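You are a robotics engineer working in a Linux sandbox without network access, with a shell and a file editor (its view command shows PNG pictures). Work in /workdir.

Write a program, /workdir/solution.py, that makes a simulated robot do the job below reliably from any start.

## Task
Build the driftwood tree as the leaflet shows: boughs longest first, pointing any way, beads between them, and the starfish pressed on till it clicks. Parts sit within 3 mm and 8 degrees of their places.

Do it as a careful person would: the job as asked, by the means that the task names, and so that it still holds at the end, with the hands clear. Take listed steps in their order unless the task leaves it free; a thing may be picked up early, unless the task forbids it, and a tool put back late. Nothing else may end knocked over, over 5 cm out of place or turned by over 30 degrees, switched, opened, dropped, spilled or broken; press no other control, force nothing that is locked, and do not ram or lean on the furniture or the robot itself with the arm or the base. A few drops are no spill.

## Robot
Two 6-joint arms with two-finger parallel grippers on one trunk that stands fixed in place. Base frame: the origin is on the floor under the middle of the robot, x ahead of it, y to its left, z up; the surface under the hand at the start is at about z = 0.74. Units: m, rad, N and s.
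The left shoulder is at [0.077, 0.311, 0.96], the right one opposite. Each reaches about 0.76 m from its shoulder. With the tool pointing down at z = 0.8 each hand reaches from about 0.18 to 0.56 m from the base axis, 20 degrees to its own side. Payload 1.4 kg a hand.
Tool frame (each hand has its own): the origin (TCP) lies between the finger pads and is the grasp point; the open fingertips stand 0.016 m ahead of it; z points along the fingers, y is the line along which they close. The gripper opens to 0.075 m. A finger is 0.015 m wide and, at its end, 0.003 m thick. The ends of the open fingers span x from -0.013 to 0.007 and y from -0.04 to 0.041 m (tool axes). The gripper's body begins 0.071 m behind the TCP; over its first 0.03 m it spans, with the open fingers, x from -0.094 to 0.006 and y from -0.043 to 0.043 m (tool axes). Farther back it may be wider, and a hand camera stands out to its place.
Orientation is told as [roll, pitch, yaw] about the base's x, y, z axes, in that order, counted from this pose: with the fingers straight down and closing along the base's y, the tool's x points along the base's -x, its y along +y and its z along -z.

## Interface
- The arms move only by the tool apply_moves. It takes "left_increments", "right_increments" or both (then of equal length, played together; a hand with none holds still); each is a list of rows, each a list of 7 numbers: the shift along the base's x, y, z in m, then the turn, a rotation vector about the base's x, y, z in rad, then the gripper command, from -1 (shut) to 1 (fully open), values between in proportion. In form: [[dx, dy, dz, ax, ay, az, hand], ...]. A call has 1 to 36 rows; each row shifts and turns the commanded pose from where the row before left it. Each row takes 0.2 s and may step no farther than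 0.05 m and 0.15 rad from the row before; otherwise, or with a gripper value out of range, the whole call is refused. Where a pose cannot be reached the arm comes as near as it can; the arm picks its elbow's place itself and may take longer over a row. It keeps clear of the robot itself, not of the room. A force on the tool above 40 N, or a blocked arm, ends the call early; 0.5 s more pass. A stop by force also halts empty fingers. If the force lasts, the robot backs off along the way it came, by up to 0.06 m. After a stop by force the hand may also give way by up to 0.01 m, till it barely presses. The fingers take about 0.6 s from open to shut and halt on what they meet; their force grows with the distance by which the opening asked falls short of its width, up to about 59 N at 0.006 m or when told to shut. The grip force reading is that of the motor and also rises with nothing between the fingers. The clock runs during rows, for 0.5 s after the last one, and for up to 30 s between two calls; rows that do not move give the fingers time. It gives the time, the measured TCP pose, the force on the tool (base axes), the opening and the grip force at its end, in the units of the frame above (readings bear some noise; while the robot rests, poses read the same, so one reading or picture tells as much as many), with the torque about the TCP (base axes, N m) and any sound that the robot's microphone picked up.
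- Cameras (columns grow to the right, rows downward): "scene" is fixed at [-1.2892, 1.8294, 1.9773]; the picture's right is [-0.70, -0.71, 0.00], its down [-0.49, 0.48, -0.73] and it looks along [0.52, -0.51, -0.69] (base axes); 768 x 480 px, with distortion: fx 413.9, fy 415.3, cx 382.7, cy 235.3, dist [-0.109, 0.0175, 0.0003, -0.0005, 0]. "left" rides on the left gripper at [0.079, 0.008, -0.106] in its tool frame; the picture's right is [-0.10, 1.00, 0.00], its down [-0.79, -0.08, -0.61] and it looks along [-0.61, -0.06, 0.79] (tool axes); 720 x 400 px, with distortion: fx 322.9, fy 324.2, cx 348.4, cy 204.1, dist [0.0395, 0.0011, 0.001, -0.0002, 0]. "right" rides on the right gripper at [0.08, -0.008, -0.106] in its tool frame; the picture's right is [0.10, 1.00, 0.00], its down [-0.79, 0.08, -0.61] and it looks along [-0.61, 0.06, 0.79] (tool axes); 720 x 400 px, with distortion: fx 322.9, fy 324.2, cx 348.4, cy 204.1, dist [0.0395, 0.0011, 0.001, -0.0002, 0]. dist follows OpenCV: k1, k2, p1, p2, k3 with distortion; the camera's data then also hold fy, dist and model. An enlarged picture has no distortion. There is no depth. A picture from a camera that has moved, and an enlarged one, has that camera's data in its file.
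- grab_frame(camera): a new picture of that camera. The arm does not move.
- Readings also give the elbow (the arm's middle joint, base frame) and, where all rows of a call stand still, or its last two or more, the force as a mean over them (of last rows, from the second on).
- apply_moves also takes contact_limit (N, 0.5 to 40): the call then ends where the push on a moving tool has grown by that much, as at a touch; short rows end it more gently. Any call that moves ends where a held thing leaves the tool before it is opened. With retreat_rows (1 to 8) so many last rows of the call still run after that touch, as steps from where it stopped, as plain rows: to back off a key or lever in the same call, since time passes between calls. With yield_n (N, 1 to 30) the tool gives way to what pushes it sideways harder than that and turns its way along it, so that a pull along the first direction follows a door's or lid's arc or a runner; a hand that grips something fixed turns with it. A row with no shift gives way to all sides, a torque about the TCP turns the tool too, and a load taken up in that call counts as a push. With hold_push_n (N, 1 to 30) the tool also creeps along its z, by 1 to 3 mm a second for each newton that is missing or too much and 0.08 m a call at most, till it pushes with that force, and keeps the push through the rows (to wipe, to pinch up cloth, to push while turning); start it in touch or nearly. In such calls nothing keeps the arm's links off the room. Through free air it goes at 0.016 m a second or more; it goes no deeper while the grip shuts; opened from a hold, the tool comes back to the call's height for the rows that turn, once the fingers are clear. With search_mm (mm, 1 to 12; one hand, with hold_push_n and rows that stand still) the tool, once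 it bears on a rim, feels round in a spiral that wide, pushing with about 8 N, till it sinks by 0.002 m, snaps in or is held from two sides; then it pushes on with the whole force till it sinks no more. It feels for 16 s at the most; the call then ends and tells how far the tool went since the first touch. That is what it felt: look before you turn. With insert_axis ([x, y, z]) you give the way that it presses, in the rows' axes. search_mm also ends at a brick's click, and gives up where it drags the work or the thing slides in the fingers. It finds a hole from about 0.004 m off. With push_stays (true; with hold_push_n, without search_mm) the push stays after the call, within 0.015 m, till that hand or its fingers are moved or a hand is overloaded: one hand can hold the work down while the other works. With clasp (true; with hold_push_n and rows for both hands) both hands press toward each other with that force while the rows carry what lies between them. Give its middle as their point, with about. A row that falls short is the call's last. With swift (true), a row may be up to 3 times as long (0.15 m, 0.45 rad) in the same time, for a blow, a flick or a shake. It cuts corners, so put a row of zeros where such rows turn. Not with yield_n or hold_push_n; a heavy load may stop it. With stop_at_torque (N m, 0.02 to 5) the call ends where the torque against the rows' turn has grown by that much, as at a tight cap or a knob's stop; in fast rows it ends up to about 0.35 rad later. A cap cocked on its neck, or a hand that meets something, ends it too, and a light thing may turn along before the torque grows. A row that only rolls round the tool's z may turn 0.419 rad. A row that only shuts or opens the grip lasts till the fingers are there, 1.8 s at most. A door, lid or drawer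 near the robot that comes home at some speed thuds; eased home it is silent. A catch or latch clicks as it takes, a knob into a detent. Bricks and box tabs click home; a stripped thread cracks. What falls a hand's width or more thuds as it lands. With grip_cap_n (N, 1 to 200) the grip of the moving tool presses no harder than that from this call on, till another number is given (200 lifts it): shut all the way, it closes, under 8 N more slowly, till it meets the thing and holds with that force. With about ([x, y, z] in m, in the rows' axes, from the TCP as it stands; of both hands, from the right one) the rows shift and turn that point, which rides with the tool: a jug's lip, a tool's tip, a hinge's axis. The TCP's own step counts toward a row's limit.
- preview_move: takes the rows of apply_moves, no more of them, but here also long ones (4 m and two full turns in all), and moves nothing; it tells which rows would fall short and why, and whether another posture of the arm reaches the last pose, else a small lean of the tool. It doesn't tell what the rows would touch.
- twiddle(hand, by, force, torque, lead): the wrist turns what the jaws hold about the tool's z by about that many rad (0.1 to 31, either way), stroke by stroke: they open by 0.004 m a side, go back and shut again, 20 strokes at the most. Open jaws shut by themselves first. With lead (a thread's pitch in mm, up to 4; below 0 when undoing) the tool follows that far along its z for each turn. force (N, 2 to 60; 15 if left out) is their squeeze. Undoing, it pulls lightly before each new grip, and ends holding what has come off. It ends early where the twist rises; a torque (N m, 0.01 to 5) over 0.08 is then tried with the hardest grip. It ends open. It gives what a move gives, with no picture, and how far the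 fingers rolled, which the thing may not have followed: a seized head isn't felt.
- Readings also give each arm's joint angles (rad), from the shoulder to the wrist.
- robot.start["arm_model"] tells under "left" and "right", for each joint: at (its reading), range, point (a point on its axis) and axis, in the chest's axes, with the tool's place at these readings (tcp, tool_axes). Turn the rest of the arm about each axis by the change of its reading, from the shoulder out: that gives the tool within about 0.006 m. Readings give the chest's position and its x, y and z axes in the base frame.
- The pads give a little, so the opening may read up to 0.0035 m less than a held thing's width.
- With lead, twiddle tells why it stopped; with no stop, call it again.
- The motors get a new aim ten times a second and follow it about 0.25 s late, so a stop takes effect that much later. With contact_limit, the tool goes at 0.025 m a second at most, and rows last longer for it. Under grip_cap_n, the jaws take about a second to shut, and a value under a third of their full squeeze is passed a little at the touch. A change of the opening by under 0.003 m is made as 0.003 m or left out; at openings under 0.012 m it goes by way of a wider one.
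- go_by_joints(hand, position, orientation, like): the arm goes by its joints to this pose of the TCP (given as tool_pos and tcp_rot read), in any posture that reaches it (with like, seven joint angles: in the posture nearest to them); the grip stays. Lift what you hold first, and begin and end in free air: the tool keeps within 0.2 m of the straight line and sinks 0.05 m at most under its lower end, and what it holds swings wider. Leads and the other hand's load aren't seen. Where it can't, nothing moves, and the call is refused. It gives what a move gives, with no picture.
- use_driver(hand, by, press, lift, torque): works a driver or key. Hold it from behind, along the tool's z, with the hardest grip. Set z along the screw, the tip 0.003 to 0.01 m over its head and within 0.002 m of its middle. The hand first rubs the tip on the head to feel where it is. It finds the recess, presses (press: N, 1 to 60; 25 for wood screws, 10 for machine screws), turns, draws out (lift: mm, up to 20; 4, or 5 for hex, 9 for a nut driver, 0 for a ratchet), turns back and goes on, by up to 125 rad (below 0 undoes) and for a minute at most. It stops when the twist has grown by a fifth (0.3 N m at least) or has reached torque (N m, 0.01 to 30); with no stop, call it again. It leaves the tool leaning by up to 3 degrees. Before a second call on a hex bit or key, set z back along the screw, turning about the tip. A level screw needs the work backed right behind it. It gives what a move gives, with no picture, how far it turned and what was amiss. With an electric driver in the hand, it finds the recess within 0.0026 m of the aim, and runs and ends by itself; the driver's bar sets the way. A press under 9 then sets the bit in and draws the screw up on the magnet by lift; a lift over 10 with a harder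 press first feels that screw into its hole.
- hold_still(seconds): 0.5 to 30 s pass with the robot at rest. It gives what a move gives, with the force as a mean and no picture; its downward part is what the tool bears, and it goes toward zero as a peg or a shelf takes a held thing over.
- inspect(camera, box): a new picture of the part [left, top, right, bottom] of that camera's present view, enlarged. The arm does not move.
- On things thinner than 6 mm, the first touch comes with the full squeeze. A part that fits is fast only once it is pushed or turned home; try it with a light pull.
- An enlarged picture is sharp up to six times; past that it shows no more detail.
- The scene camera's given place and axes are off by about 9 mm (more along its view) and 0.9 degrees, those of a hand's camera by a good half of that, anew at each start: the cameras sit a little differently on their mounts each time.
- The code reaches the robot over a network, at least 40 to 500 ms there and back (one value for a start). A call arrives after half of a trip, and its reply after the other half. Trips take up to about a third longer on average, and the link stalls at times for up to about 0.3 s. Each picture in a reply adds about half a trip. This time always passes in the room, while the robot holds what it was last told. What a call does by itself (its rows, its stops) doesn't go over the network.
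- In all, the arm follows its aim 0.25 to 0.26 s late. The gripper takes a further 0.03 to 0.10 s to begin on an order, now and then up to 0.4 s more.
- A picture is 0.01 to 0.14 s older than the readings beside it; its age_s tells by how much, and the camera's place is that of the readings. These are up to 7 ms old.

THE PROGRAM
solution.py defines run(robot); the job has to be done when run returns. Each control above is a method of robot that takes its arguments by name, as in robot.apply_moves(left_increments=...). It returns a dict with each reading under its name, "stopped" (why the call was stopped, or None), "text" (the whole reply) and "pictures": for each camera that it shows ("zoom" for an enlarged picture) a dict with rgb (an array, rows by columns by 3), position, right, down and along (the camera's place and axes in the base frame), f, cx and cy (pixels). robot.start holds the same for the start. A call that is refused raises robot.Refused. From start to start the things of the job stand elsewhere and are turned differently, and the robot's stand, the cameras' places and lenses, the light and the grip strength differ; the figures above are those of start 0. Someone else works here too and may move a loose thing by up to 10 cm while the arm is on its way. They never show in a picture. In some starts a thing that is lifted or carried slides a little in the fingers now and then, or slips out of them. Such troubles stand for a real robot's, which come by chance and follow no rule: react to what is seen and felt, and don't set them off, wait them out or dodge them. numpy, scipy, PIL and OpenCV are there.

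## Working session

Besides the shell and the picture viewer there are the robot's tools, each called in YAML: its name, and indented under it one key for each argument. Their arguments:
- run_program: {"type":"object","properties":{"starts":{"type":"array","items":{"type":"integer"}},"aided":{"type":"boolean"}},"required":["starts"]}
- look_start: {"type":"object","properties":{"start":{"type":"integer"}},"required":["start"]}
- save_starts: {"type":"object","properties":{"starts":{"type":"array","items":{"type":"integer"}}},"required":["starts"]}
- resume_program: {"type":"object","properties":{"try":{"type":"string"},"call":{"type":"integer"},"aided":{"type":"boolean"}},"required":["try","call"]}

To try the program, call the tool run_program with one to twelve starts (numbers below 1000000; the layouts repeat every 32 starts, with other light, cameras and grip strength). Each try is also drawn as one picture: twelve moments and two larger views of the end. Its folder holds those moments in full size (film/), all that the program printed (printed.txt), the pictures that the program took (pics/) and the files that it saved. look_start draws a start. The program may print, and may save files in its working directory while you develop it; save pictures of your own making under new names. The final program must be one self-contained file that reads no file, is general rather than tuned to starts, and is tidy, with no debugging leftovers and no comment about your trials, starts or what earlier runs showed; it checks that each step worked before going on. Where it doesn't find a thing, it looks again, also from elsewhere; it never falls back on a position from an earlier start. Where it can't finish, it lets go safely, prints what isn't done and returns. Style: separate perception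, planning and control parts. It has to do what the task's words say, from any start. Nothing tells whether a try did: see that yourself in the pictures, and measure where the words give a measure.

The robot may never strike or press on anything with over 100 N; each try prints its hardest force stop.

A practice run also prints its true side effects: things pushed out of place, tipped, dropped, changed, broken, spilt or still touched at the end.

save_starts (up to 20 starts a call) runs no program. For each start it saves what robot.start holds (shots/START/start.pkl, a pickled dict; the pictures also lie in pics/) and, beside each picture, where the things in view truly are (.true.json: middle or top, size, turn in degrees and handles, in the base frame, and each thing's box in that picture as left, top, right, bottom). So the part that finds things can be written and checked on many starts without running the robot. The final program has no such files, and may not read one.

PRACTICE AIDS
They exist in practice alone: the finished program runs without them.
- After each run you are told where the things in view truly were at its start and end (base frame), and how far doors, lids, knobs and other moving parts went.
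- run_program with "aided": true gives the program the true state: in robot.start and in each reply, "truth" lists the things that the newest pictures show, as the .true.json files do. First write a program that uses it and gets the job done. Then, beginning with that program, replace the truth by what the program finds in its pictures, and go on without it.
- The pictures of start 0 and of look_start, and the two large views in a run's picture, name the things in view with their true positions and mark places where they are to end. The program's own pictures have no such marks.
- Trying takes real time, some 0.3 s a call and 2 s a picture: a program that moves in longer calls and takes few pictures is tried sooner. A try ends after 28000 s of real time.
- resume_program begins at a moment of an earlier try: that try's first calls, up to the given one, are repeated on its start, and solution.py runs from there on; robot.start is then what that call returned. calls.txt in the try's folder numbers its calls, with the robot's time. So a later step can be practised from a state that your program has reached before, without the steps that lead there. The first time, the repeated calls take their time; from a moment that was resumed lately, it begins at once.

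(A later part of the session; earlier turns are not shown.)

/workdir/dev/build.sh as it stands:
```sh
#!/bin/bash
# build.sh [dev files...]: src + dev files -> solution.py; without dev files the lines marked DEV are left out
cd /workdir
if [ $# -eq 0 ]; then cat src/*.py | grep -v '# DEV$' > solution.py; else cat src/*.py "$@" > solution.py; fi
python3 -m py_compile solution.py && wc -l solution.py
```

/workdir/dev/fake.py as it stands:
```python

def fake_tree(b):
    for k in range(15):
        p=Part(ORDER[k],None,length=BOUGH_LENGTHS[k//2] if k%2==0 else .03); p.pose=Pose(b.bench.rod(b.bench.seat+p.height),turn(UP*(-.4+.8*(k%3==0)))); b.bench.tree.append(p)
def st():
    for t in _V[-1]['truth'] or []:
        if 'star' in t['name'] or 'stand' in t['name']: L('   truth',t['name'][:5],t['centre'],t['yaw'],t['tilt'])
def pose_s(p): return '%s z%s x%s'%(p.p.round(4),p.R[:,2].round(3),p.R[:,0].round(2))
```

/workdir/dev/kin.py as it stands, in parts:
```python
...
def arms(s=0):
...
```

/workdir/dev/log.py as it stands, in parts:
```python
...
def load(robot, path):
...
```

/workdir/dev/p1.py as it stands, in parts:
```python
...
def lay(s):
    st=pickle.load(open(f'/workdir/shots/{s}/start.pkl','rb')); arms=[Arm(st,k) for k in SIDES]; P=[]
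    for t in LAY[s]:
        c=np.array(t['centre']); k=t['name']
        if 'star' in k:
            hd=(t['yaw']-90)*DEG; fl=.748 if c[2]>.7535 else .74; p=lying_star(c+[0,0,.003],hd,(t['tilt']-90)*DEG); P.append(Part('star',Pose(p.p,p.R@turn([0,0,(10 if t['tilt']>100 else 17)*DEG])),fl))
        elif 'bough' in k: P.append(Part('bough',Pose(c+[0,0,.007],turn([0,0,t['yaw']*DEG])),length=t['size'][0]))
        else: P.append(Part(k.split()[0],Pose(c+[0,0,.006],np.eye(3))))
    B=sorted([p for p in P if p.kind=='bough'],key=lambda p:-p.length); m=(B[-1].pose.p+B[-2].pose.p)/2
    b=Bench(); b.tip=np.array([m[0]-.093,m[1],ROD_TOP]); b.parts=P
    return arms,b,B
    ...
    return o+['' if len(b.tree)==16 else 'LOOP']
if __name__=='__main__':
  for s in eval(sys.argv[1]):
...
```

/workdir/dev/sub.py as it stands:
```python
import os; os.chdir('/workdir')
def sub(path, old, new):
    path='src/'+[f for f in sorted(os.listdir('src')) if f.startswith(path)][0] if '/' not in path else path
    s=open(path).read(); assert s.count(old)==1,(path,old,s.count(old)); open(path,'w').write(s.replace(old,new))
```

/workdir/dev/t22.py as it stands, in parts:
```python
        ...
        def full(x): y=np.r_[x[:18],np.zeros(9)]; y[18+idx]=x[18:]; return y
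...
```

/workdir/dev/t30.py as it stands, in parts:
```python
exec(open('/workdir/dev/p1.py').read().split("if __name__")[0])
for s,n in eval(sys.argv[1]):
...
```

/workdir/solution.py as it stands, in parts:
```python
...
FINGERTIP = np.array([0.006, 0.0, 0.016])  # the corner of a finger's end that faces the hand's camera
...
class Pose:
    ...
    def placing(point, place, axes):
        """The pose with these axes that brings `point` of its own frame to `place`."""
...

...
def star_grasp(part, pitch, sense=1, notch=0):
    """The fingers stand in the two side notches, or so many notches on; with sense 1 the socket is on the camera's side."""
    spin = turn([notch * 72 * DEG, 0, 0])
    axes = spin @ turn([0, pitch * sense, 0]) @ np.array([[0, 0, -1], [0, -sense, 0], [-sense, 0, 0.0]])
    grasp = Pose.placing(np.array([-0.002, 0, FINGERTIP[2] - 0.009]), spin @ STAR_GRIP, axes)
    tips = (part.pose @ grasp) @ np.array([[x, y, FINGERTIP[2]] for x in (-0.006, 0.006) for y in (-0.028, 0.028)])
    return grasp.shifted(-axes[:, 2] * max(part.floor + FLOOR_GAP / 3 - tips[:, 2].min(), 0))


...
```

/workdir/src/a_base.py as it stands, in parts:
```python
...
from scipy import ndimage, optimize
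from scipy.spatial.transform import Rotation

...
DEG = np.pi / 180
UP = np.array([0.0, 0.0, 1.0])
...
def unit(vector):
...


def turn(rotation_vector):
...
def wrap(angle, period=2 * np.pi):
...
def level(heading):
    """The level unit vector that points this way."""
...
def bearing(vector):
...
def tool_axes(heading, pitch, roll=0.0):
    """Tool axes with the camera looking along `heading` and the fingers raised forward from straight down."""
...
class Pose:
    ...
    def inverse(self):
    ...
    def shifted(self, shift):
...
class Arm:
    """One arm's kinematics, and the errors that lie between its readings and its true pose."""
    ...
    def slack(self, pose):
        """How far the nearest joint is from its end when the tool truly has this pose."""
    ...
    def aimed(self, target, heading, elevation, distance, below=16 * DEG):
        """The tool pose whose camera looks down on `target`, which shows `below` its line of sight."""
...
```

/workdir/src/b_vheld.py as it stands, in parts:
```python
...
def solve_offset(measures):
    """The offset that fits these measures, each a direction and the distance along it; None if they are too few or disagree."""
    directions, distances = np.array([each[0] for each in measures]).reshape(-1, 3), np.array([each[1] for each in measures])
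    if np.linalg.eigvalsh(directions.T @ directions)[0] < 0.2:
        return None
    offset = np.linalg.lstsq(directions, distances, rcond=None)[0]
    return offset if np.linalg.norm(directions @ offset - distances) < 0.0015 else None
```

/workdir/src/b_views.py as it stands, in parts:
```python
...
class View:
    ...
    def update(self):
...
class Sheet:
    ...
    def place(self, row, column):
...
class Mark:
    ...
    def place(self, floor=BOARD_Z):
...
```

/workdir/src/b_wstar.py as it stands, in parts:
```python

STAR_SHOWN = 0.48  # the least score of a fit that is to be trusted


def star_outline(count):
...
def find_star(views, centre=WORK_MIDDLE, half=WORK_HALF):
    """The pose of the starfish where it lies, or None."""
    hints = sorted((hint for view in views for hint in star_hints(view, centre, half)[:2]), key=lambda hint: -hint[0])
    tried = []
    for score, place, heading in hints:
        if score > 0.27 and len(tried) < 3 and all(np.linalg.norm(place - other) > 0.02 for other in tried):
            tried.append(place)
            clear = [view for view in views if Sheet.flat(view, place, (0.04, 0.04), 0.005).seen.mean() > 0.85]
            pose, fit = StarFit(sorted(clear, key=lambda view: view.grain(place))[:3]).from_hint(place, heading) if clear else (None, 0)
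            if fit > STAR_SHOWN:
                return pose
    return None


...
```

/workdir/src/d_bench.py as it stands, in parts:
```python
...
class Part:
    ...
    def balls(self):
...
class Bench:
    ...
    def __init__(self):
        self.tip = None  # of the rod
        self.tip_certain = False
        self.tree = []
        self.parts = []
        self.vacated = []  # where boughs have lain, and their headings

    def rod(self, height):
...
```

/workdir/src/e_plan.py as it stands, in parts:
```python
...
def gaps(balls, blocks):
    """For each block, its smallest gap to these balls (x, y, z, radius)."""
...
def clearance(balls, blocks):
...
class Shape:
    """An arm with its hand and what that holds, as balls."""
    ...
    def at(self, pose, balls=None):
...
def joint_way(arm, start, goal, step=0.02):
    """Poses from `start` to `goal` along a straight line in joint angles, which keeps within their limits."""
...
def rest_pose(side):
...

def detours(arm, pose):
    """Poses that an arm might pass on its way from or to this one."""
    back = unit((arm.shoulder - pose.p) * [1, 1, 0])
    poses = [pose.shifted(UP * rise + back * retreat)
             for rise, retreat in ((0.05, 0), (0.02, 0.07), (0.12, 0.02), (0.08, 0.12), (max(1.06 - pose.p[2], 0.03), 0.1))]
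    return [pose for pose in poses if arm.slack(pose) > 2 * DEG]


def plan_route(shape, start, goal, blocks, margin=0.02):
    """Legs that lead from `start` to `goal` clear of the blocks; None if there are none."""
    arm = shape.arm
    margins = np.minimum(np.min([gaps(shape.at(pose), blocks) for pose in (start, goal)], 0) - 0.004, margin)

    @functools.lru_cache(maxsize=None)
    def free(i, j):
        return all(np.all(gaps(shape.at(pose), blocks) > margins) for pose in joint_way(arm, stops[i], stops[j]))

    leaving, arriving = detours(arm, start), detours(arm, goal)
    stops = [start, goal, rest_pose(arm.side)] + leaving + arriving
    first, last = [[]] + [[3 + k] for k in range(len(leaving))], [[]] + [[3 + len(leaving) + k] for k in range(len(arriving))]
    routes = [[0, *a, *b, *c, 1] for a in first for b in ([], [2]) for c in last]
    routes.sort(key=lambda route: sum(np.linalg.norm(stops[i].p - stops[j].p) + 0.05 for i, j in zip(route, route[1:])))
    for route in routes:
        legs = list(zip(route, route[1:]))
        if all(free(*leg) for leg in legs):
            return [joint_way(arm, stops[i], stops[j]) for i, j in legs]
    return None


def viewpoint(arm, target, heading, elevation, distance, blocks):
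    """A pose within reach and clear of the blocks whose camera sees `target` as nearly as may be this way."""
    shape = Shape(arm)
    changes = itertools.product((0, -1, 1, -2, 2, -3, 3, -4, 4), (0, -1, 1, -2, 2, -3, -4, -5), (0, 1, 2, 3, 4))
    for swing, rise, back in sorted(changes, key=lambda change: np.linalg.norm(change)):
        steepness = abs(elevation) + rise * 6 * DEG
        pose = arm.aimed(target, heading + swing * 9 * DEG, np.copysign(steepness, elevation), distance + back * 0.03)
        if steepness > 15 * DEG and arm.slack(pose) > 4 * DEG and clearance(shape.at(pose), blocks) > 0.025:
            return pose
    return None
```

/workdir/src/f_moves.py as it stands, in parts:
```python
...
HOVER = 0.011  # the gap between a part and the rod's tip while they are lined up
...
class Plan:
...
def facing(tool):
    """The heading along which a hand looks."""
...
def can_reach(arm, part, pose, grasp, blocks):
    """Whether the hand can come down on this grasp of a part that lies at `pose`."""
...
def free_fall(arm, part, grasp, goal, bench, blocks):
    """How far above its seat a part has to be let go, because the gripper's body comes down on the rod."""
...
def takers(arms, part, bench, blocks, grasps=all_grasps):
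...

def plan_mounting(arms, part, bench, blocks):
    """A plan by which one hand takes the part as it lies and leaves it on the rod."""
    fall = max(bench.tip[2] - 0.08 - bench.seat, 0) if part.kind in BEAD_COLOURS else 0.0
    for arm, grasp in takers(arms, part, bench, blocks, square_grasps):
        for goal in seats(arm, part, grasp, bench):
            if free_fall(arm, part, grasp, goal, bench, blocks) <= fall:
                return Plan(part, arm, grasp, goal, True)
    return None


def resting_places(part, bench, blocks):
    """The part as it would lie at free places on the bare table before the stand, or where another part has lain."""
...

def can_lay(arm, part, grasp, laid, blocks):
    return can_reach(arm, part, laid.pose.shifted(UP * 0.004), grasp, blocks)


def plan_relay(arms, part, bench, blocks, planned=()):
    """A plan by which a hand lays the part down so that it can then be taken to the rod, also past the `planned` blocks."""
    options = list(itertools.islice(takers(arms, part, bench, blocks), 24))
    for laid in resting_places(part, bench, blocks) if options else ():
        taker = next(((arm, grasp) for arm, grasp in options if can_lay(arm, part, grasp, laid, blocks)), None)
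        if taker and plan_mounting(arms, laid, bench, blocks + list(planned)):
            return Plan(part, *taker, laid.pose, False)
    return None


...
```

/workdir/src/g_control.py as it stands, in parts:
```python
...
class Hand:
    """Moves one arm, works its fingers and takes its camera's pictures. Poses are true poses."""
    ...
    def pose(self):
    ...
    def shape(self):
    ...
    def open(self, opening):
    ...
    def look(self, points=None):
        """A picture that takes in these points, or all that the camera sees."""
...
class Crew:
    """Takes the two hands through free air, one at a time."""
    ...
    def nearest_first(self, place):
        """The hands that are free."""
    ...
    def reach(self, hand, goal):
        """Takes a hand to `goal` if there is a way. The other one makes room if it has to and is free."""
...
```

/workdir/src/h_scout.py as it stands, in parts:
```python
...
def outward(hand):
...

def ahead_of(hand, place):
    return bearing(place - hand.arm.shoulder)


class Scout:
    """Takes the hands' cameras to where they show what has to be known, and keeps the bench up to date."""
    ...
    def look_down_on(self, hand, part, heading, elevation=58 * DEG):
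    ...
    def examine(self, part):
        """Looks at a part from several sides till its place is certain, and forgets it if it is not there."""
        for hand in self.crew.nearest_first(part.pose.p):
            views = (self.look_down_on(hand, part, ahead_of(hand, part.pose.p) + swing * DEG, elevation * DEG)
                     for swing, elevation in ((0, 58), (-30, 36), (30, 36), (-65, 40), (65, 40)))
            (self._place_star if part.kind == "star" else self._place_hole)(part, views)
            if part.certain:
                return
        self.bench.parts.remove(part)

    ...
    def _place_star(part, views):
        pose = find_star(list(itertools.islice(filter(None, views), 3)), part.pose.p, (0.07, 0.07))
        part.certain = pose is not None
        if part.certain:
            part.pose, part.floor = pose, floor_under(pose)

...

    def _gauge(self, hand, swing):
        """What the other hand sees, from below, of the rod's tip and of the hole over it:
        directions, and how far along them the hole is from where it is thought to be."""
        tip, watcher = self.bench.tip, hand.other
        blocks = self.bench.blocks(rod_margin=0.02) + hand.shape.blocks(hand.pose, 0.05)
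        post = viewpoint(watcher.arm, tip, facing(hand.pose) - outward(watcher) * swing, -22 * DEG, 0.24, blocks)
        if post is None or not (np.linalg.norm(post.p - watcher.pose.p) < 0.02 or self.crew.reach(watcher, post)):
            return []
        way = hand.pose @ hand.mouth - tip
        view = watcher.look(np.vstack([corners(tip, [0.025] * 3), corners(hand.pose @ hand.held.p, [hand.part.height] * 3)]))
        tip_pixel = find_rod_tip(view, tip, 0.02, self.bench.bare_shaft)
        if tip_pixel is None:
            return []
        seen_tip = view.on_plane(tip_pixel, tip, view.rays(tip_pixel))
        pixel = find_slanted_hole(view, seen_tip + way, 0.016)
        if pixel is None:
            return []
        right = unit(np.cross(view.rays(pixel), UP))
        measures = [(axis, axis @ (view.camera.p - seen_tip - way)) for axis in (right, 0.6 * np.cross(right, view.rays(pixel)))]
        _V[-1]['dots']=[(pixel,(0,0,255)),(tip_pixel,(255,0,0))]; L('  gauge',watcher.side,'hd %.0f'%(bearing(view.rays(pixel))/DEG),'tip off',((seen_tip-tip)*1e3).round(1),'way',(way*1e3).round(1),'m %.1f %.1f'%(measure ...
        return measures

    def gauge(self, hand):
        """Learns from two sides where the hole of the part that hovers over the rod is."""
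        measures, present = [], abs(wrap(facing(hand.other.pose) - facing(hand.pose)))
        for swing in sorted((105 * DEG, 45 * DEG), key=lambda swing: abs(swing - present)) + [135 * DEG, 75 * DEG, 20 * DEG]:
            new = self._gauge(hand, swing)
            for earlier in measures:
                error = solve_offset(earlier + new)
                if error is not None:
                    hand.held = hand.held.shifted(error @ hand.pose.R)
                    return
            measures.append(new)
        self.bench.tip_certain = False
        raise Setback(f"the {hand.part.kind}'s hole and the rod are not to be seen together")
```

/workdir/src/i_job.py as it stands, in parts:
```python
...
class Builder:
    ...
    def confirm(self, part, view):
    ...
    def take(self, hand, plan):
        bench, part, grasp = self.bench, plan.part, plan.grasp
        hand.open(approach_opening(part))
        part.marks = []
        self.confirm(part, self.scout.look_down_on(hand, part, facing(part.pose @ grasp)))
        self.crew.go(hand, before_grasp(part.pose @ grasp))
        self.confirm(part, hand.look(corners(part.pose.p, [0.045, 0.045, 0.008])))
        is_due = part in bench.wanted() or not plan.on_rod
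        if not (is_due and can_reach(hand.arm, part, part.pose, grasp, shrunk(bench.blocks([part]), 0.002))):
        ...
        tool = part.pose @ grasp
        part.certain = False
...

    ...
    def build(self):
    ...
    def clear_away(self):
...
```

View /workdir/pics/a.png

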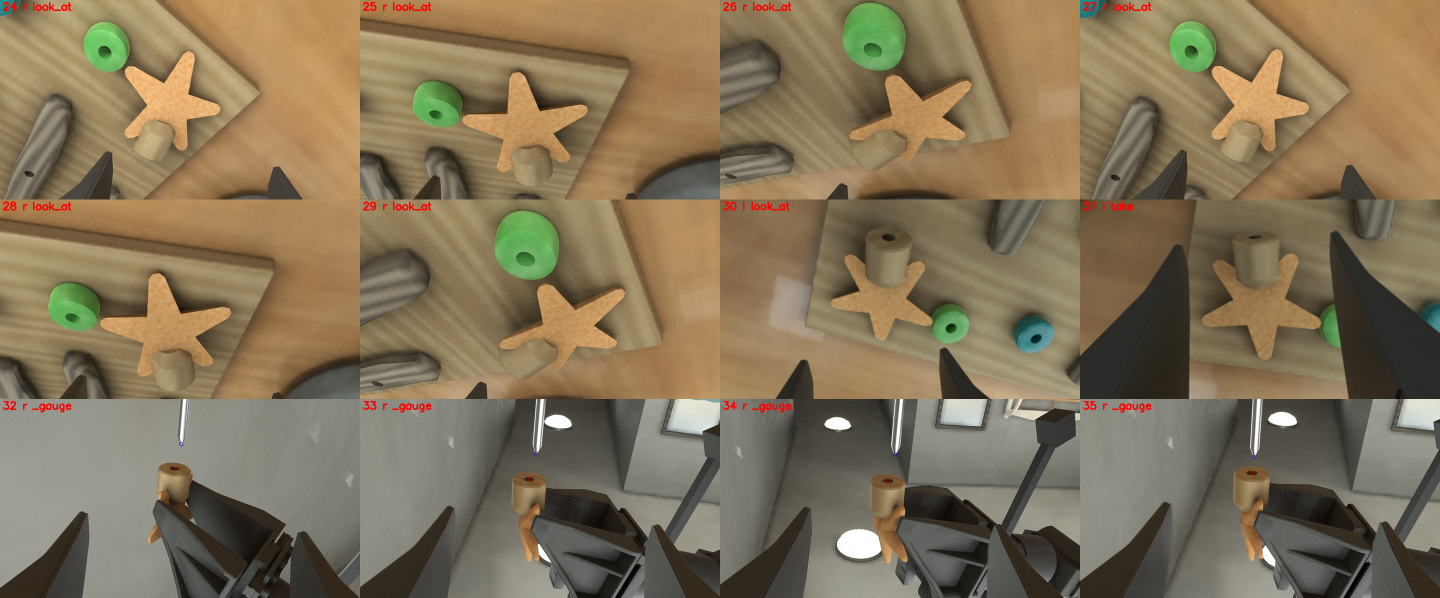

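```bash
cd /workdir; python3 - <<'E'
exec(open('/workdir/dev/sub.py').read())
sub('h_','''        """Looks at a part from several sides till its place is certain, and forgets it if it is not there."""
        for hand in self.crew.nearest_first(part.pose.p):
            views = (self.look_down_on(hand, part, ahead_of(hand, part.pose.p) + swing * DEG, elevation * DEG)
                     for swing, elevation in ((0, 58), (-30, 36), (30, 36), (-65, 40), (65, 40)))
            (self._place_star if part.kind == "star" else self._place_hole)(part, views)
''','''        """Looks at a part from several sides till its place is certain, and forgets it if it is not there."""
        for hand in self.crew.nearest_first(part.pose.p):
            views = (self.look_down_on(hand, part, ahead_of(hand, part.pose.p) + swing * DEG, elevation * DEG)
                     for swing, elevation in ((0, 58), (-30, 36), (30, 36), (-65, 40), (65, 40)))
            (self._place_star if part.kind == "star" else self._place_hole)(part, filter(None, views))
''')
sub('h_','list(itertools.islice(filter(None, views), 3))','list(itertools.islice(views, 3))')
sub('b_wstar','if score > 0.27 and len(tried) < 3','if score > 0.27 and place[0] < STAR_FARTHEST and len(tried) < 3')
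sub('b_wstar','to be trusted\n','to be trusted\nSTAR_FARTHEST = 0.62  # beyond this lies the leaflet with its drawings\n')
sub('f_','''    options = list(itertools.islice(takers(arms, part, bench, blocks), 24))
    for laid in resting_places(part, bench, blocks) if options else ():
        taker = next(((arm, grasp) for arm, grasp in options if can_lay(arm, part, grasp, laid, blocks)), None)
        if taker and plan_mounting(arms, laid, bench, blocks + list(planned)):
            return Plan(part, *taker, laid.pose, False)
    return None
''','''    places = list(resting_places(part, bench, blocks))
    serves = functools.cache(lambda laid: plan_mounting(arms, laid, bench, blocks + list(planned)) is not None)
    for arm, grasp in itertools.islice(takers(arms, part, bench, blocks), 24):
        for laid in places:
            if can_reach(arm, part, laid.pose.shifted(UP * 0.004), grasp, blocks) and serves(laid):
                return Plan(part, arm, grasp, laid.pose, False)
    return None
''')
sub('f_','''def can_lay(arm, part, grasp, laid, blocks):
    return can_reach(arm, part, laid.pose.shifted(UP * 0.004), grasp, blocks)


''','')
E
cat > dev/dry.py <<'E'
"""kinematic dry run of the whole job; usage: dry.py "range(..)" (seed%20 = layout; seeds>=20 are shuffled and disturbed)"""
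exec(open('/workdir/dev/p1.py').read().split("def sim")[0])
import types, collections
VERB=len(sys.argv)>2; LOG=[]
def L(*a):
    if VERB: print(*a)
def tr(): pass
def inventory(b): pass
def save(b): pass
class R:
    class Refused(Exception): pass
def _init(s,robot,side):
    s.robot,s.side=robot,side; s.arm=Arm(robot.start,side); s.other=None; s.part=s.held=None; s.opening=.075; s._p=rest_pose(side); s.reply={'stopped':None}
Hand.__init__=_init; Hand.pose=property(lambda s:s._p)
N=collections.Counter()
def _follow(s,*legs,**k): s._p=legs[-1][-1].shifted(rnd.normal(0,.0004,3)); N['mv']+=1; return True
Hand.follow=_follow
def _open(s,o): s.part=None; s.opening=o
def _close(s,part,f): s.part,s.held,s.opening=part,s.pose.inverse()@part.pose,.038 if part.kind=='star' else .022
Hand.open=_open; Hand.close_on=_close; Hand.press=lambda s,f:(True,True)
class Vw:
    def __init__(s,h): s.camera=h.pose@h.arm.mount
def _look(s,points=None): N['pic']+=1; s.last=Vw(s); return s.last
Hand.look=_look
_la=Crew.look_at
def _lat(s,hand,*a):
    v=_la(s,hand,*a)
    if v is None: LOG.append('noview:'+sys._getframe(1).f_code.co_name[:9]+':'+sys._getframe(2).f_code.co_name[:6])
    return v
Crew.look_at=_lat
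_tv=Crew._travel
def _trav(s,hand,goal):
    blocks=hand.other.shape.blocks(hand.other.pose,0.02); p0=hand.pose
    ok=_tv(s,hand,goal)
    if not ok and clearance(hand.shape.at(goal),blocks)>=.025:
        LOG.append('route%d%s'%(len(s.bench.tree),hand.side[0])); FAILS.append((hand.shape,p0,goal,blocks+s.bench.blocks(rod_margin=.02)))
    return ok
Crew._travel=_trav; FAILS=[]
Scout.sight=lambda s,part,view: view is not None
def _pl(*a):
    part,views=a[-2:]; part.certain=len(list(itertools.islice(views,3)))>1
Scout._place_hole=_pl; Scout._place_star=staticmethod(_pl)
Scout.search=lambda s,h,f: False
def _g(s,hand,swing):
    tip,watcher=s.bench.tip,hand.other
    blocks=s.bench.blocks(rod_margin=0.02)+hand.shape.blocks(hand.pose,0.05)
    post=viewpoint(watcher.arm,tip,facing(hand.pose)-outward(watcher)*swing,-22*DEG,0.24,blocks)
    if post is None or not (np.linalg.norm(post.p-watcher.pose.p)<0.02 or s.crew.reach(watcher,post)): LOG.append('nopost'); return []
    ray=unit(tip-watcher.look().camera.p); right=unit(np.cross(ray,UP)); N['gauge']+=1
    return [(right,0),(.6*np.cross(right,ray),0)]
Scout._gauge=_g
class RodSight:
    found=True
    def __init__(s,*a): pass
    def foot(s,low): return low+.028
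find_upright_star=lambda v,g:g
Scout.locate_rod=lambda s: setattr(s.bench,'tip_certain',True)
def free_at(b,part,pose):
    q=replace(part,pose=pose); balls=q.balls(); balls=np.column_stack([(pose@balls[:,:3])[:,:2],np.full(len(balls),.755),balls[:,3]])
    return clearance(balls,b.blocks([part])[2:4]+[x for p in b.parts if p is not part for x in p.blocks()])>.002 and balls[:,0].min()>.24
def shove(b,part,far,spin):
    for _ in range(30):
        d=level(rnd.uniform(0,7))*rnd.uniform(.3,1)*far; pose=Pose(part.pose.p+d,turn(UP*rnd.uniform(-spin,spin))@part.pose.R)
        if free_at(b,part,pose): part.pose=pose; LOG.append('<%s %s>'%(part.kind,(pose.p-b.tip)[:2].round(2))) if far>.05 else 0; return
def dry(seed):
    global rnd
    rnd=np.random.default_rng(seed); s=seed%20; arms,b,B=lay(s); r=R(); r.start=pickle.load(open(f'/workdir/shots/{s}/start.pkl','rb')); LOG.clear(); N.clear()
    bl=Builder(r); bl.bench.__dict__.update(b.__dict__); b=bl.bench; b.tip_certain=bl.surveyed=True
    b.wanted=lambda: [p for p in b.parts if p is B[len(b.tree)//2]] if len(b.tree)%2==0 else [p for p in b.parts if p.kind==b.next_kind]
    when=-1
    if seed>=20:
        shove(b,[p for p in b.parts if p.kind=='star'][0],.025,np.pi); when=rnd.integers(0,32)
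    ch=bl.choose
    def choose():
        nonlocal when
        if len(b.tree)==when: when=-1; shove(b,b.parts[rnd.integers(len(b.parts))],.1,.5)
        p=ch()
        if not p.on_rod: LOG.append('(relay %s@%d)'%(p.part.kind,len(b.tree)))
        return p
    bl.choose=choose
    def attempt(a):
        try: a()
        except Setback as e: LOG.append('!%d %s'%(len(b.tree),str(e)[-28:]))
    bl.attempt=attempt; t0=time.time(); bl.build(); bl.clear_away()
    o=[k if len(g)==1 else '%s*%d'%(k,len(g)) for k,g in ((k,list(g)) for k,g in itertools.groupby(LOG))]
    print(seed,'OK' if bl.clicked else 'FAIL',N['gauge'],'%.0fs'%(time.time()-t0),' '.join(o)[:200],flush=True)
    return bl
if __name__=='__main__':
    for seed in eval(sys.argv[1]): dry(seed)
E
export OMP_NUM_THREADS=1; (python3 dev/dry.py "range(0,10)" > /tmp/a.txt 2>&1 &  python3 dev/dry.py "range(10,20)" > /tmp/b.txt 2>&1; wait); cat /tmp/a.txt /tmp/b.txt | cut -c1-200
```

```text
0 OK 38 18s (relay star@15)
1 FAIL 47 22s nopost*2 !15  are not to be seen together nopost*2 !15  are not to be seen together nopost*2 !15  are not to be seen together nopost*2 !15  are not to be seen together nopost*2 !15  are 
2 OK 32 17s (relay star@15)
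3 FAIL 15 6s nopost*2 !0  are not to be seen together nopost*2 !0  are not to be seen together nopost*2 !0  are not to be seen together nopost*2 !0  are not to be seen together nopost*2 !0  are not to
4 FAIL 45 21s nopost*2 !15  are not to be seen together nopost*2 !15  are not to be seen together nopost*2 !15  are not to be seen together nopost*2 !15  are not to be seen together nopost*2 !15  are 
5 OK 32 17s 
6 FAIL 20 4s nopost !0  are not to be seen together nopost !0  are not to be seen together nopost !0  are not to be seen together nopost !0  are not to be seen together nopost !0  are not to be seen t
7 FAIL 50 25s nopost !15  are not to be seen together nopost !15  are not to be seen together nopost !15  are not to be seen together nopost !15  are not to be seen together nopost !15  are not to be 
8 FAIL 47 23s nopost*2 !15  are not to be seen together nopost*2 !15  are not to be seen together nopost*2 !15  are not to be seen together nopost*2 !15  are not to be seen together nopost*2 !15  are 
9 OK 32 23s route12l*2 noview:look_down:<genex route12l*2 noview:look_down:<genex
10 FAIL 24 23s (relay bough@8) route12l noview:look_down:take !12 he bough is not where it was route12l noview:look_down:take !12 he bough is not where it was route12l noview:look_down:take !12 he bou
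11 OK 33 25s (relay star@6)*2
12 OK 36 19s route0l nopost route6l nopost
13 FAIL 33 26s route15l noview:look_down:take !15 the star is not where it was route15l noview:look_down:take !15 the star is not where it was route15l noview:look_down:take !15 the star is not where 
14 FAIL 0 27s route0l noview:look_down:take !0 he bough is not where it was route0l noview:look_down:take !0 he bough is not where it was route0l noview:look_down:take !0 he bough is not where it was 
15 FAIL 15 9s nopost*2 !0  are not to be seen together nopost*2 !0  are not to be seen together nopost*2 !0  are not to be seen together nopost*2 !0  are not to be seen together nopost*2 !0  are not t
16 FAIL 28 20s (relay bough@8) (relay bough@14) noview:look_down:take !14 he bough is not where it was (relay bough@14) noview:look_down:take !14 he bough is not where it was (relay bough@14) noview:l
17 OK 32 17s 
18 OK 32 16s 
19 FAIL 30 21s (relay star@15) noview:look_down:take !15 the star is not where it was (relay star@15) noview:look_down:take !15 the star is not where it was (relay star@15) noview:look_down:take !15 t
```

```bash
cd /workdir; cat > dev/t32.py <<'E'
src=open('/workdir/dev/dry.py').read().split("if __name__")[0]; sys_argv=__import__('sys').argv; exec(src)
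TRIES=1; _gg=Scout.gauge
def gauge(s,hand):
    tip,w=s.bench.tip,hand.other; n=len(s.bench.tree)
    if n in (0,6,8,15):
        blocks=s.bench.blocks(rod_margin=0.02); hb=hand.shape.blocks(hand.pose,0.05); sh=Shape(w.arm); print(n,hand.side[0],'facing %.0f'%(facing(hand.pose)/DEG),'watcher bearing %.0f'%(ahead_of(w,tip)/DEG))
        for el,d in ((-22,.24),(-22,.33),(-16,.2)):
            row=''
            for h in range(-150,151,10):
                p=w.arm.aimed(tip,h*DEG,el*DEG,d)
                row+=('.' if w.arm.slack(p)<4*DEG else 'T' if clearance(sh.at(p),blocks)<.025 else 'H' if clearance(sh.at(p),hb)<.025 else '#')+(' ' if h in(-100,-10,0,90) else '')
            print('   ',el,d,row)
Scout.gauge=gauge
for s in (3,1,6): dry(s)
E
python3 dev/t32.py | cut -c1-150
```

```text
0 r facing 49 watcher bearing -23
    -22 0.24 ...... ...H#.... H H........ ......
    -22 0.33 ...... ......... . ......... ......
    -16 0.2 ...... ..HHHHHHH H HH....... ......
6 l facing -23 watcher bearing 49
    -22 0.24 ...... ......... H HHHHHH##H H.....
    -22 0.33 ...... ......... . TTT...### ......
    -16 0.2 ...... ........H H HHHHHHHHH HH....
8 r facing 49 watcher bearing -23
    -22 0.24 ...... ...H#.... H H........ ......
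    -22 0.33 ...... ......... . ......... ......
    -16 0.2 ...... ..HHHHHHH H HH....... ......
3 FAIL 0 14s route12l noview:look_down:take !12 he bough is not where it was
0 r facing 43 watcher bearing -31
    -22 0.24 ...... ..H##..HH H H........ ......
    -22 0.33 ...... ......... . ......... ......
    -16 0.2 ...... .HHHHHHHH H HH....... ......
6 r facing 43 watcher bearing -31
    -22 0.24 ...... ..H##..HH H H........ ......
    -22 0.33 ...... ......... . ......... ......
    -16 0.2 ...... .HHHHHHHH H HH....... ......
8 r facing 43 watcher bearing -31
    -22 0.24 ...... ..H##..HH H H........ ......
    -22 0.33 ...... ......... . ......... ......
    -16 0.2 ...... .HHHHHHHH H HH....... ......
15 r facing 43 watcher bearing -31
    -22 0.24 ...... ..#HH..HH H H........ ......
    -22 0.33 ...... ......... . ......... ......
    -16 0.2 ...... .HHHHHHHH H HH....... ......
1 OK 0 14s 
0 r facing 46 watcher bearing -21
    -22 0.24 ...... ...H#H..H H HH....... ......
    -22 0.33 ...... ......... . ......... ......
    -16 0.2 ...... ..HHHHHHH H HHH...... ......
6 l facing -21 watcher bearing 46
    -22 0.24 ...... ........H H HHHHHH##H H.....
    -22 0.33 ...... ......... T TT####### ......
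    -16 0.2 ...... ........H H HHHHHHHHH H.....
8 r facing 46 watcher bearing -21
    -22 0.24 ...... ...##H..H H HH....... ......
    -22 0.33 ...... ......... . ......... ......
    -16 0.2 ...... ..HHHHHHH H HHH...... ......
6 FAIL 0 13s route12l noview:look_down:take !12 he bough is not where it was
```

```bash
cd /workdir; sed -i 's/for el,d in ((-22,.24),(-22,.33),(-16,.2)):/for el,d,be in ((-22,.24,0),(-22,.28,0),(-22,.33,0),(-22,.24,-12),(-22,.28,-12),(-22,.33,-12),(-17,.3,-12)):/; s/el\*DEG,d)/el*DEG,d,be*DEG)/; s/print(.   .,el,d,row)/print("   ",el,d,"%3d"%be,row)/; s/if n in (0,6,8,15)/if n in (6,8)/; s/for s in (3,1,6)/for s in (3,1)/' dev/t32.py; python3 dev/t32.py | cut -c1-150
```

```text
6 l facing -23 watcher bearing 49
    -22 0.24   0 ...... ........H H HHHHHHHHH HH....
    -22 0.28   0 ...... ........T T THH###### #H....
    -22 0.33   0 ...... ......... T TTT###### #.....
    -22 0.24 -12 ...... ........H H HHHHHHHHH HH....
    -22 0.28 -12 ...... ........T T THHHH#### ##....
    -22 0.33 -12 ...... ........T T TTT###### ##....
    -17 0.3 -12 ...... ........T T TTHH##### ##....
8 r facing 49 watcher bearing -23
    -22 0.24   0 ...... .HHHHHHHH H HHH...... ......
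    -22 0.28   0 ...... ..####..T T THH...... ......
    -22 0.33   0 ...... ...##.... T TT....... ......
    -22 0.24 -12 ...... HHHHHHHHH H HHHH..... ......
    -22 0.28 -12 ...... .#####HHT T THHH..... ......
    -22 0.33 -12 ...... ..####..T T TTT...... ......
    -17 0.3 -12 ...... .######TT T TTHH..... ......
3 FAIL 0 14s route12l noview:look_down:take !12 he bough is not where it was
6 r facing 43 watcher bearing -31
    -22 0.24   0 ...... HHHHHHHHH H HHH...... ......
    -22 0.28   0 ...... .#######H H HH....... ......
    -22 0.33   0 ...... .####...T T T........ ......
    -22 0.24 -12 .....H HHHHHHHHH H HHH...... ......
    -22 0.28 -12 ...... ######HHH H HHH...... ......
    -22 0.33 -12 ...... ######.TT T TTT...... ......
    -17 0.3 -12 ...... #######HT T THH...... ......
8 r facing 43 watcher bearing -31
    -22 0.24   0 ...... HHHHHHHHH H HHH...... ......
    -22 0.28   0 ...... .#######H H HH....... ......
    -22 0.33   0 ...... .####...T T T........ ......
    -22 0.24 -12 .....H HHHHHHHHH H HHH...... ......
    -22 0.28 -12 ...... ######HHH H HHH...... ......
    -22 0.33 -12 ...... ######.TT T TTT...... ......
    -17 0.3 -12 ...... ########T T THH...... ......
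1 OK 0 14s 
```

```bash
cd /workdir; python3 - <<'E'
exec(open('/workdir/dev/sub.py').read())
sub('e_','''def viewpoint(arm,''','''def watch_posts(arm, tip, blocks):
    """Poses within reach and clear of the blocks whose camera sees the rod's tip from below, from one side to the other."""
    shape, posts = Shape(arm), []
    for heading in bearing(tip - arm.shoulder) + np.arange(-7, 8) * 10 * DEG:
        poses = (arm.aimed(tip, heading, -elevation * DEG, distance, below * DEG)
                 for elevation, distance, below in ((22, 0.24, 16), (22, 0.28, 0), (22, 0.33, 0), (19, 0.3, -12)))
        posts += itertools.islice((pose for pose in poses if arm.slack(pose) > 4 * DEG and clearance(shape.at(pose), blocks) > 0.025), 1)
    return posts


def viewpoint(arm,''')
s=open('src/h_scout.py').read()
a=s.index('    def _gauge('); b=s.index('        way = hand.pose @ hand.mouth - tip')
s=s[:a]+'''    def _gauge(self, hand):
        """What the other hand sees, from below, of the rod's tip and of the hole over it:
        directions, and how far along them the hole is from where it is thought to be."""
        tip, watcher = self.bench.tip, hand.other
'''+s[b:]
a=s.index('        measures, present = [], abs'); b=s.index('            for earlier in measures:')
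s=s[:a]+'''        watcher, measures = hand.other, []
        posts = watch_posts(watcher.arm, self.bench.tip, self.bench.blocks(rod_margin=0.02) + hand.shape.blocks(hand.pose, 0.05))
        posts = sorted(posts, key=lambda post: abs(abs(wrap(facing(post) - facing(hand.pose))) - 85 * DEG))[:8]
        posts.sort(key=facing)
        if posts and np.linalg.norm(posts[-1].p - watcher.pose.p) < np.linalg.norm(posts[0].p - watcher.pose.p):
            posts.reverse()
        for index in (0, -1, 1, -2, 2, -3)[:len(posts)]:
            if np.linalg.norm(posts[index].p - watcher.pose.p) > 0.02 and not self.crew.reach(watcher, posts[index]):
                continue
            new = self._gauge(hand)
'''+s[b:]
open('src/h_scout.py','w').write(s)
sub('b_vheld','[0] < 0.2:','[0] < 0.14:')
s=open('src/e_plan.py').read()
a=s.index('def detours('); b=s.index('def watch_posts(')
s=s[:a]+'''def detours(arm, pose):
    """Poses that an arm might pass on its way from or to this one."""
    back = unit((arm.shoulder - pose.p) * [1, 1, 0])
    shifts = [(0.05, 0, 0), (0.02, 0.07, 0), (0.12, 0.02, 0), (0.08, 0.12, 0), (max(1.06 - pose.p[2], 0.03), 0.1, 0)]
    shifts += [(rise, retreat, aside) for rise, retreat in ((0.03, 0), (0.12, 0), (0.2, 0.05), (0.03, 0.16)) for aside in (0.07, -0.07)]
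    places = [pose.p + UP * rise + back * retreat + np.cross(UP, back) * aside for rise, retreat, aside in shifts]
    return ([Pose(place, pose.R) for place in places]
            + [Pose(place, tool_axes(bearing(place - arm.shoulder), 50 * DEG)) for place in places[2:]])


def plan_route(shape, start, goal, blocks, margin=0.02):
    """Legs that lead from `start` to `goal` clear of the blocks; None if there are none."""
    arm = shape.arm
    margins = np.minimum(np.min([gaps(shape.at(pose), blocks) for pose in (start, goal)], 0) - 0.004, margin)

    def is_clear(pose):
        return np.all(gaps(shape.at(pose), blocks) > margins)

    @functools.cache
    def leg(first, last):
        way = joint_way(arm, stops[first], stops[last])
        return way if all(map(is_clear, way[::3] + way)) else None

    stops = [start, goal]
    if leg(0, 1):
        return [leg(0, 1)]
    stops += [pose for pose in (rest_pose(arm.side), *detours(arm, start), *detours(arm, goal)) if arm.slack(pose) > 2 * DEG and is_clear(pose)]
    lengths = np.array([[np.linalg.norm(a.p - b.p) + 0.05 * np.linalg.norm(a.R - b.R) + 0.05 for b in stops] for a in stops])
    for _ in range(400):
        before, route = csgraph.dijkstra(lengths, indices=0, return_predecessors=True)[1], [1]
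        while route[0] > 0:
            route.insert(0, before[route[0]])
        if route[0] < 0:
            break
        barred = next((pair for pair in zip(route, route[1:]) if not leg(*pair)), None)
        if barred is None:
            return [leg(*pair) for pair in zip(route, route[1:])]
        lengths[barred] = lengths[barred[::-1]] = np.inf
    return None


'''+s[b:]
open('src/e_plan.py','w').write(s)
sub('a_','from scipy.spatial','from scipy.sparse import csgraph\nfrom scipy.spatial')
s=open('dev/dry.py').read()
a=s.index('def _g(s,hand,swing)'); b=s.index('Scout._gauge=_g')
s=s[:a]+'''def _g(s,hand):
    ray=unit(s.bench.tip-hand.other.look().camera.p); right=unit(np.cross(ray,UP)); N['gauge']+=1; RAYS.append(bearing(ray))
    return [(right,0),(.6*np.cross(right,ray),0)]
RAYS=[]; _ga=Scout.gauge
def _gau(s,hand):
    RAYS.clear(); _ga(s,hand); sp=np.ptp(RAYS)/DEG
    if sp<45: LOG.append('span%d%s:%.0f'%(len(s.bench.tree),hand.side[0],sp))
Scout.gauge=_gau
'''+s[b:]
open('dev/dry.py','w').write(s)
E
cat > dev/dry.sh <<'E'
#!/bin/bash
# dry.sh from to
cd /workdir; export OMP_NUM_THREADS=1
python3 dev/dry.py "range($1,$2,2)" > /tmp/a.txt 2>&1 &  python3 dev/dry.py "range($1+1,$2,2)" > /tmp/b.txt 2>&1; wait; cat /tmp/a.txt /tmp/b.txt | sort -n | cut -c1-${W:-170}
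E
chmod +x dev/dry.sh; dev/dry.sh 0 20
```

```text
0 OK 32 24s (relay star@15)
1 OK 32 24s 
2 OK 32 23s (relay star@15)
3 OK 32 27s (relay star@15)
4 OK 32 24s 
5 OK 32 23s 
6 OK 32 24s 
7 OK 32 25s 
8 OK 34 26s 
9 OK 32 28s 
10 OK 32 25s (relay bough@8) span15r:40
11 OK 32 35s (relay star@6)*2
12 OK 32 23s 
13 OK 34 28s 
14 FAIL 50 38s !15  are not to be seen together*5
15 OK 32 24s 
16 FAIL 28 25s (relay bough@8) (relay bough@14) noview:look_down:take !14 he bough is not where it was (relay bough@14) noview:look_down:take !14 he bough is not where it
17 OK 32 24s 
18 OK 32 22s 
19 FAIL 30 25s (relay star@15) noview:look_down:take !15 the star is not where it was (relay star@15) noview:look_down:take !15 the star is not where it was (relay star@1
```

```bash
cd /workdir; python3 - <<'E'
exec(open('/workdir/dev/sub.py').read())
sub('f_','''def plan_mounting(''','''def can_watch(arms, arm, tool, bench):
    """Whether the other hand can look from enough sides at what this one holds over the rod."""
    blocks = bench.blocks(rod_margin=0.02) + Shape(arm, 0.03).blocks(tool, 0.05)
    return len(watch_posts(arms[1 - arms.index(arm)], bench.tip, blocks)) >= 6


def plan_mounting(''')
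sub('f_','''            if free_fall(arm, part, grasp, goal, bench, blocks) <= fall:
''','''            hover = Pose(bench.tip + UP * (HOVER + part.height), goal.R) @ grasp
            if free_fall(arm, part, grasp, goal, bench, blocks) <= fall and can_watch(arms, arm, hover, bench):
''')
sub('i_','''        self.confirm(part, self.scout.look_down_on(hand, part, facing(part.pose @ grasp)))
''','''        view = (self.scout.look_down_on(hand, part, facing(part.pose @ grasp))
                or self.scout.look_down_on(hand, part, ahead_of(hand, part.pose.p)))
        if view is not None:
            self.confirm(part, view)
''')
sub('h_','''def ahead_of(''','''def ahead_of(''')
E
dev/dry.sh 0 20
```

```text
0 OK 32 25s (relay star@15)
1 OK 32 24s 
2 OK 32 22s (relay star@15)
3 OK 32 27s (relay star@15)
4 OK 32 22s 
5 OK 32 21s 
6 OK 32 22s 
7 OK 32 24s 
8 OK 34 25s 
9 OK 32 26s 
10 OK 32 23s (relay bough@8)
11 OK 32 32s (relay star@6)*2
12 OK 32 21s 
13 OK 34 27s 
14 OK 32 28s (relay star@15)
15 OK 32 24s 
16 OK 32 25s (relay bough@8) (relay bough@14) noview:look_down:take
17 OK 32 23s 
18 OK 32 22s 
19 OK 32 23s (relay star@15) noview:look_down:take
```

```bash
cd /workdir; python3 - <<'E'
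exec(open('/workdir/dev/sub.py').read())
sub('f_','''    grasp = Pose.placing(np.array([-0.002, 0, FINGERTIP[2] - 0.009]), spin''','''    if notch:  # one of these notches lies so low that the fingers have to close level
        axes = axes @ turn([np.arcsin(part.pose.R[2] @ axes[:, 1]), 0, 0])
    grasp = Pose.placing(np.array([-0.002, 0, FINGERTIP[2] - 0.009]), spin''')
s=open('dev/dry.py').read().replace("LOG.append('(relay %s@%d)'%(p.part.kind,len(b.tree)))","LOG.append('(relay %s@%d%s)'%(p.part.kind,len(b.tree),' ROT' if p.part.kind=='star' and abs(p.grasp.R[2,1])>.3 else ''))"); open('dev/dry.py','w').write(s)
E
dev/build.sh dev/fake.py dev/log.py; cp solution.py /tmp/s.py; (nohup dev/dry.sh 20 80 > /tmp/dry1.txt 2>&1 &)
```

```text
2132 solution.py
```

run_program:
  starts: [0,2,9]
  aided: true

```text
start 0: the program ran to its end; ended at 1665 s after 593 calls; force stops 0; side effects: none; picture: runs/030_start0/film.png
truly, at the start (base frame, m): driftwood bough middle [0.532, -0.185, 0.755], turned 5.0 degrees; teal glass bead middle [0.513, 0.291, 0.754], turned -92.0 degrees; driftwood bough middle [0.524, 0.464, 0.755], turned -4.0 degrees; teal glass bead middle [0.454, -0.132, 0.754], turned -87.0 degrees; driftwood bough middle [0.547, 0.348, 0.755], turned -1.0 degrees; teal glass bead middle [0.432, 0.41, 0.754], turned -92.0 degrees; driftwood bough middle [0.562, -0.068, 0.755], turned 5.0 degrees; green glass bead middle [0.441, -0.075, 0.754], turned -87.0 degrees; driftwood bough middle [0.574, -0.125, 0.755], turned 1.0 degrees; green glass bead middle [0.426, 0.352, 0.754], turned -92.0 degrees; driftwood bough middle [0.577, 0.404, 0.755], turned -1.0 degrees; white glass bead middle [0.487, 0.408, 0.754], turned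 -92.0 degrees; driftwood bough middle [0.585, -0.009, 0.755], turned 5.0 degrees; white glass bead middle [0.459, 0.289, 0.754], turned -12.0 degrees; driftwood bough middle [0.59, 0.288, 0.755], turned -4.0 degrees; starfish topper middle [0.43, -0.014, 0.756], turned -100.0 degrees
truly, at the end (base frame, m): driftwood bough middle [0.507, 0.146, 0.777], turned 46.0 degrees; driftwood bough middle [0.508, 0.144, 0.803], turned -19.0 degrees; driftwood bough middle [0.508, 0.145, 0.829], turned -20.0 degrees; teal glass bead middle [0.508, 0.144, 0.79], turned -129.0 degrees; driftwood bough middle [0.508, 0.145, 0.854], turned -21.0 degrees; green glass bead middle [0.509, 0.145, 0.893], turned -52.0 degrees; driftwood bough middle [0.508, 0.146, 0.88], turned -18.0 degrees; green glass bead middle [0.508, 0.145, 0.867], turned -119.0 degrees; driftwood bough middle [0.508, 0.145, 0.906], turned -17.0 degrees; white glass bead middle [0.508, 0.144, 0.945], turned -149.0 degrees; driftwood bough middle [0.508, 0.145, 0.932], turned -18.0 degrees; driftwood bough middle [0.508, 0.145, 0.958], turned -17.0 degrees; starfish topper middle [0.508, 0.144, 1.003], turned 75.0 degrees; left driftwood board middle [0.522, 0.377, 0.744], turned -92.0 degrees; stone tree stand middle [0.508, 0.145, 0.862], turned -90.0 degrees
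The tree is built, and the starfish has clicked home.

start 2: the program ran to its end; ended at 1690 s after 599 calls; force stops 0; side effects: none; picture: runs/030_start2/film.png
truly, at the start (base frame, m): driftwood bough middle [0.505, -0.323, 0.755], turned -9.0 degrees; teal glass bead middle [0.523, 0.151, 0.754], turned -84.0 degrees; driftwood bough middle [0.51, 0.324, 0.755], turned 4.0 degrees; teal glass bead middle [0.442, -0.252, 0.754], turned -101.0 degrees; driftwood bough middle [0.549, 0.212, 0.755], turned 7.0 degrees; teal glass bead middle [0.426, 0.258, 0.754], turned -84.0 degrees; driftwood bough middle [0.562, -0.217, 0.755], turned -9.0 degrees; green glass bead middle [0.444, -0.193, 0.754], turned -101.0 degrees; driftwood bough middle [0.56, -0.275, 0.755], turned -13.0 degrees; green glass bead middle [0.428, 0.2, 0.754], turned -84.0 degrees; driftwood bough middle [0.571, 0.272, 0.755], turned 7.0 degrees; white glass bead middle [0.481, 0.263, 0.754], turned -84.0 degrees; driftwood bough middle [0.599, -0.165, 0.755], turned -9.0 degrees; white glass bead middle [0.458, 0.144, 0.754], turned -84.0 degrees; driftwood bough middle [0.599, 0.158, 0.755], turned 4.0 degrees; starfish topper middle [0.433, -0.137, 0.756], turned -172.0 degrees
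truly, at the end (base frame, m): driftwood bough middle [0.507, -0.005, 0.777], turned 37.0 degrees; teal glass bead middle [0.508, -0.005, 0.841], turned -101.0 degrees; driftwood bough middle [0.508, -0.006, 0.803], turned -32.0 degrees; teal glass bead middle [0.508, -0.006, 0.79], turned -77.0 degrees; driftwood bough middle [0.508, -0.006, 0.829], turned -34.0 degrees; teal glass bead middle [0.508, -0.006, 0.816], turned -107.0 degrees; driftwood bough middle [0.508, -0.006, 0.854], turned 31.0 degrees; green glass bead middle [0.508, -0.006, 0.867], turned -125.0 degrees; driftwood bough middle [0.508, -0.005, 0.88], turned 36.0 degrees; green glass bead middle [0.509, -0.006, 0.893], turned -100.0 degrees; driftwood bough middle [0.508, -0.006, 0.906], turned -30.0 degrees; white glass bead middle [0.508, -0.006, 0.945], turned -110.0 degrees; driftwood bough middle [0.508, -0.006, 0.932], turned 42.0 degrees; white glass bead middle [0.508, -0.006, 0.919], turned -97.0 degrees; driftwood bough middle [0.508, -0.006, 0.958], turned -35.0 degrees; starfish topper middle [0.508, -0.005, 1.003], turned -155.0 degrees
With 15 parts on the rod: the star is not where it was.
With 15 parts on the rod: the star has slipped out of the right hand.
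The tree is built, and the starfish has clicked home.

start 9: the program ran to its end; ended at 6000 s after 2090 calls; force stops 0; side effects: none; picture: runs/030_start9/film.png
truly, at the start (base frame, m): driftwood bough middle [0.484, -0.138, 0.755], turned 6.0 degrees; teal glass bead middle [0.434, 0.362, 0.754], turned -98.0 degrees; driftwood bough middle [0.463, 0.533, 0.755], turned -10.0 degrees; teal glass bead middle [0.405, -0.072, 0.754], turned 3.0 degrees; driftwood bough middle [0.473, 0.415, 0.755], turned -7.0 degrees; teal glass bead middle [0.366, 0.489, 0.754], turned -98.0 degrees; driftwood bough middle [0.512, -0.021, 0.755], turned 6.0 degrees; green glass bead middle [0.391, -0.029, 0.754], turned -86.0 degrees; driftwood bough middle [0.525, -0.077, 0.755], turned 2.0 degrees; green glass bead middle [0.354, 0.432, 0.754], turned -98.0 degrees; driftwood bough middle [0.509, 0.468, 0.755], turned -7.0 degrees; white glass bead middle [0.42, 0.481, 0.754], turned -98.0 degrees; driftwood bough middle [0.534, 0.039, 0.755], turned 6.0 degrees; white glass bead middle [0.36, 0.367, 0.754], turned -136.0 degrees; driftwood bough middle [0.507, 0.332, 0.755], turned -169.0 degrees; starfish topper middle [0.331, 0.064, 0.748], turned -52.0 degrees
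truly, at the end (base frame, m): driftwood bough middle [0.458, 0.196, 0.777], turned -13.0 degrees; teal glass bead middle [0.458, 0.195, 0.816], turned -170.0 degrees; driftwood bough middle [0.458, 0.194, 0.803], turned -14.0 degrees; teal glass bead middle [0.458, 0.195, 0.841], turned 36.0 degrees; driftwood bough middle [0.458, 0.195, 0.829], turned -16.0 degrees; teal glass bead middle [0.458, 0.195, 0.79], turned -143.0 degrees; driftwood bough middle [0.459, 0.195, 0.854], turned -17.0 degrees; green glass bead middle [0.458, 0.196, 0.893], turned -56.0 degrees; driftwood bough middle [0.458, 0.196, 0.88], turned -13.0 degrees; green glass bead middle [0.458, 0.195, 0.867], turned -135.0 degrees; driftwood bough middle [0.458, 0.195, 0.906], turned -13.0 degrees; white glass bead middle [0.42, 0.481, 0.754], turned -98.0 degrees; driftwood bough middle [0.534, 0.039, 0.755], turned 6.0 degrees; white glass bead middle [0.36, 0.367, 0.754], turned -136.0 degrees; driftwood bough middle [0.507, 0.333, 0.755], turned -169.0 degrees; starfish topper middle [0.331, 0.064, 0.748], turned -52.0 degrees
With 4 parts on the rod: the bough does not lie as it seemed.
With 11 parts on the rod: the white is not where it was.
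With 11 parts on the rod: the white is not where it was.
With 11 parts on the rod: the white is not where it was.
With 11 parts on the rod: the white is not where it was.
With 11 parts on the rod: the white is not where it was.
With 11 parts on the rod: the white is not where it was.
With 11 parts on the rod: the white is not where it was.
With 11 parts on the rod: the white is not where it was.
With 11 parts on the rod: the white is not where it was.
With 11 parts on the rod: the white is not where it was.
Not done: white, bough, white, bough, star, pressing the starfish home.
```

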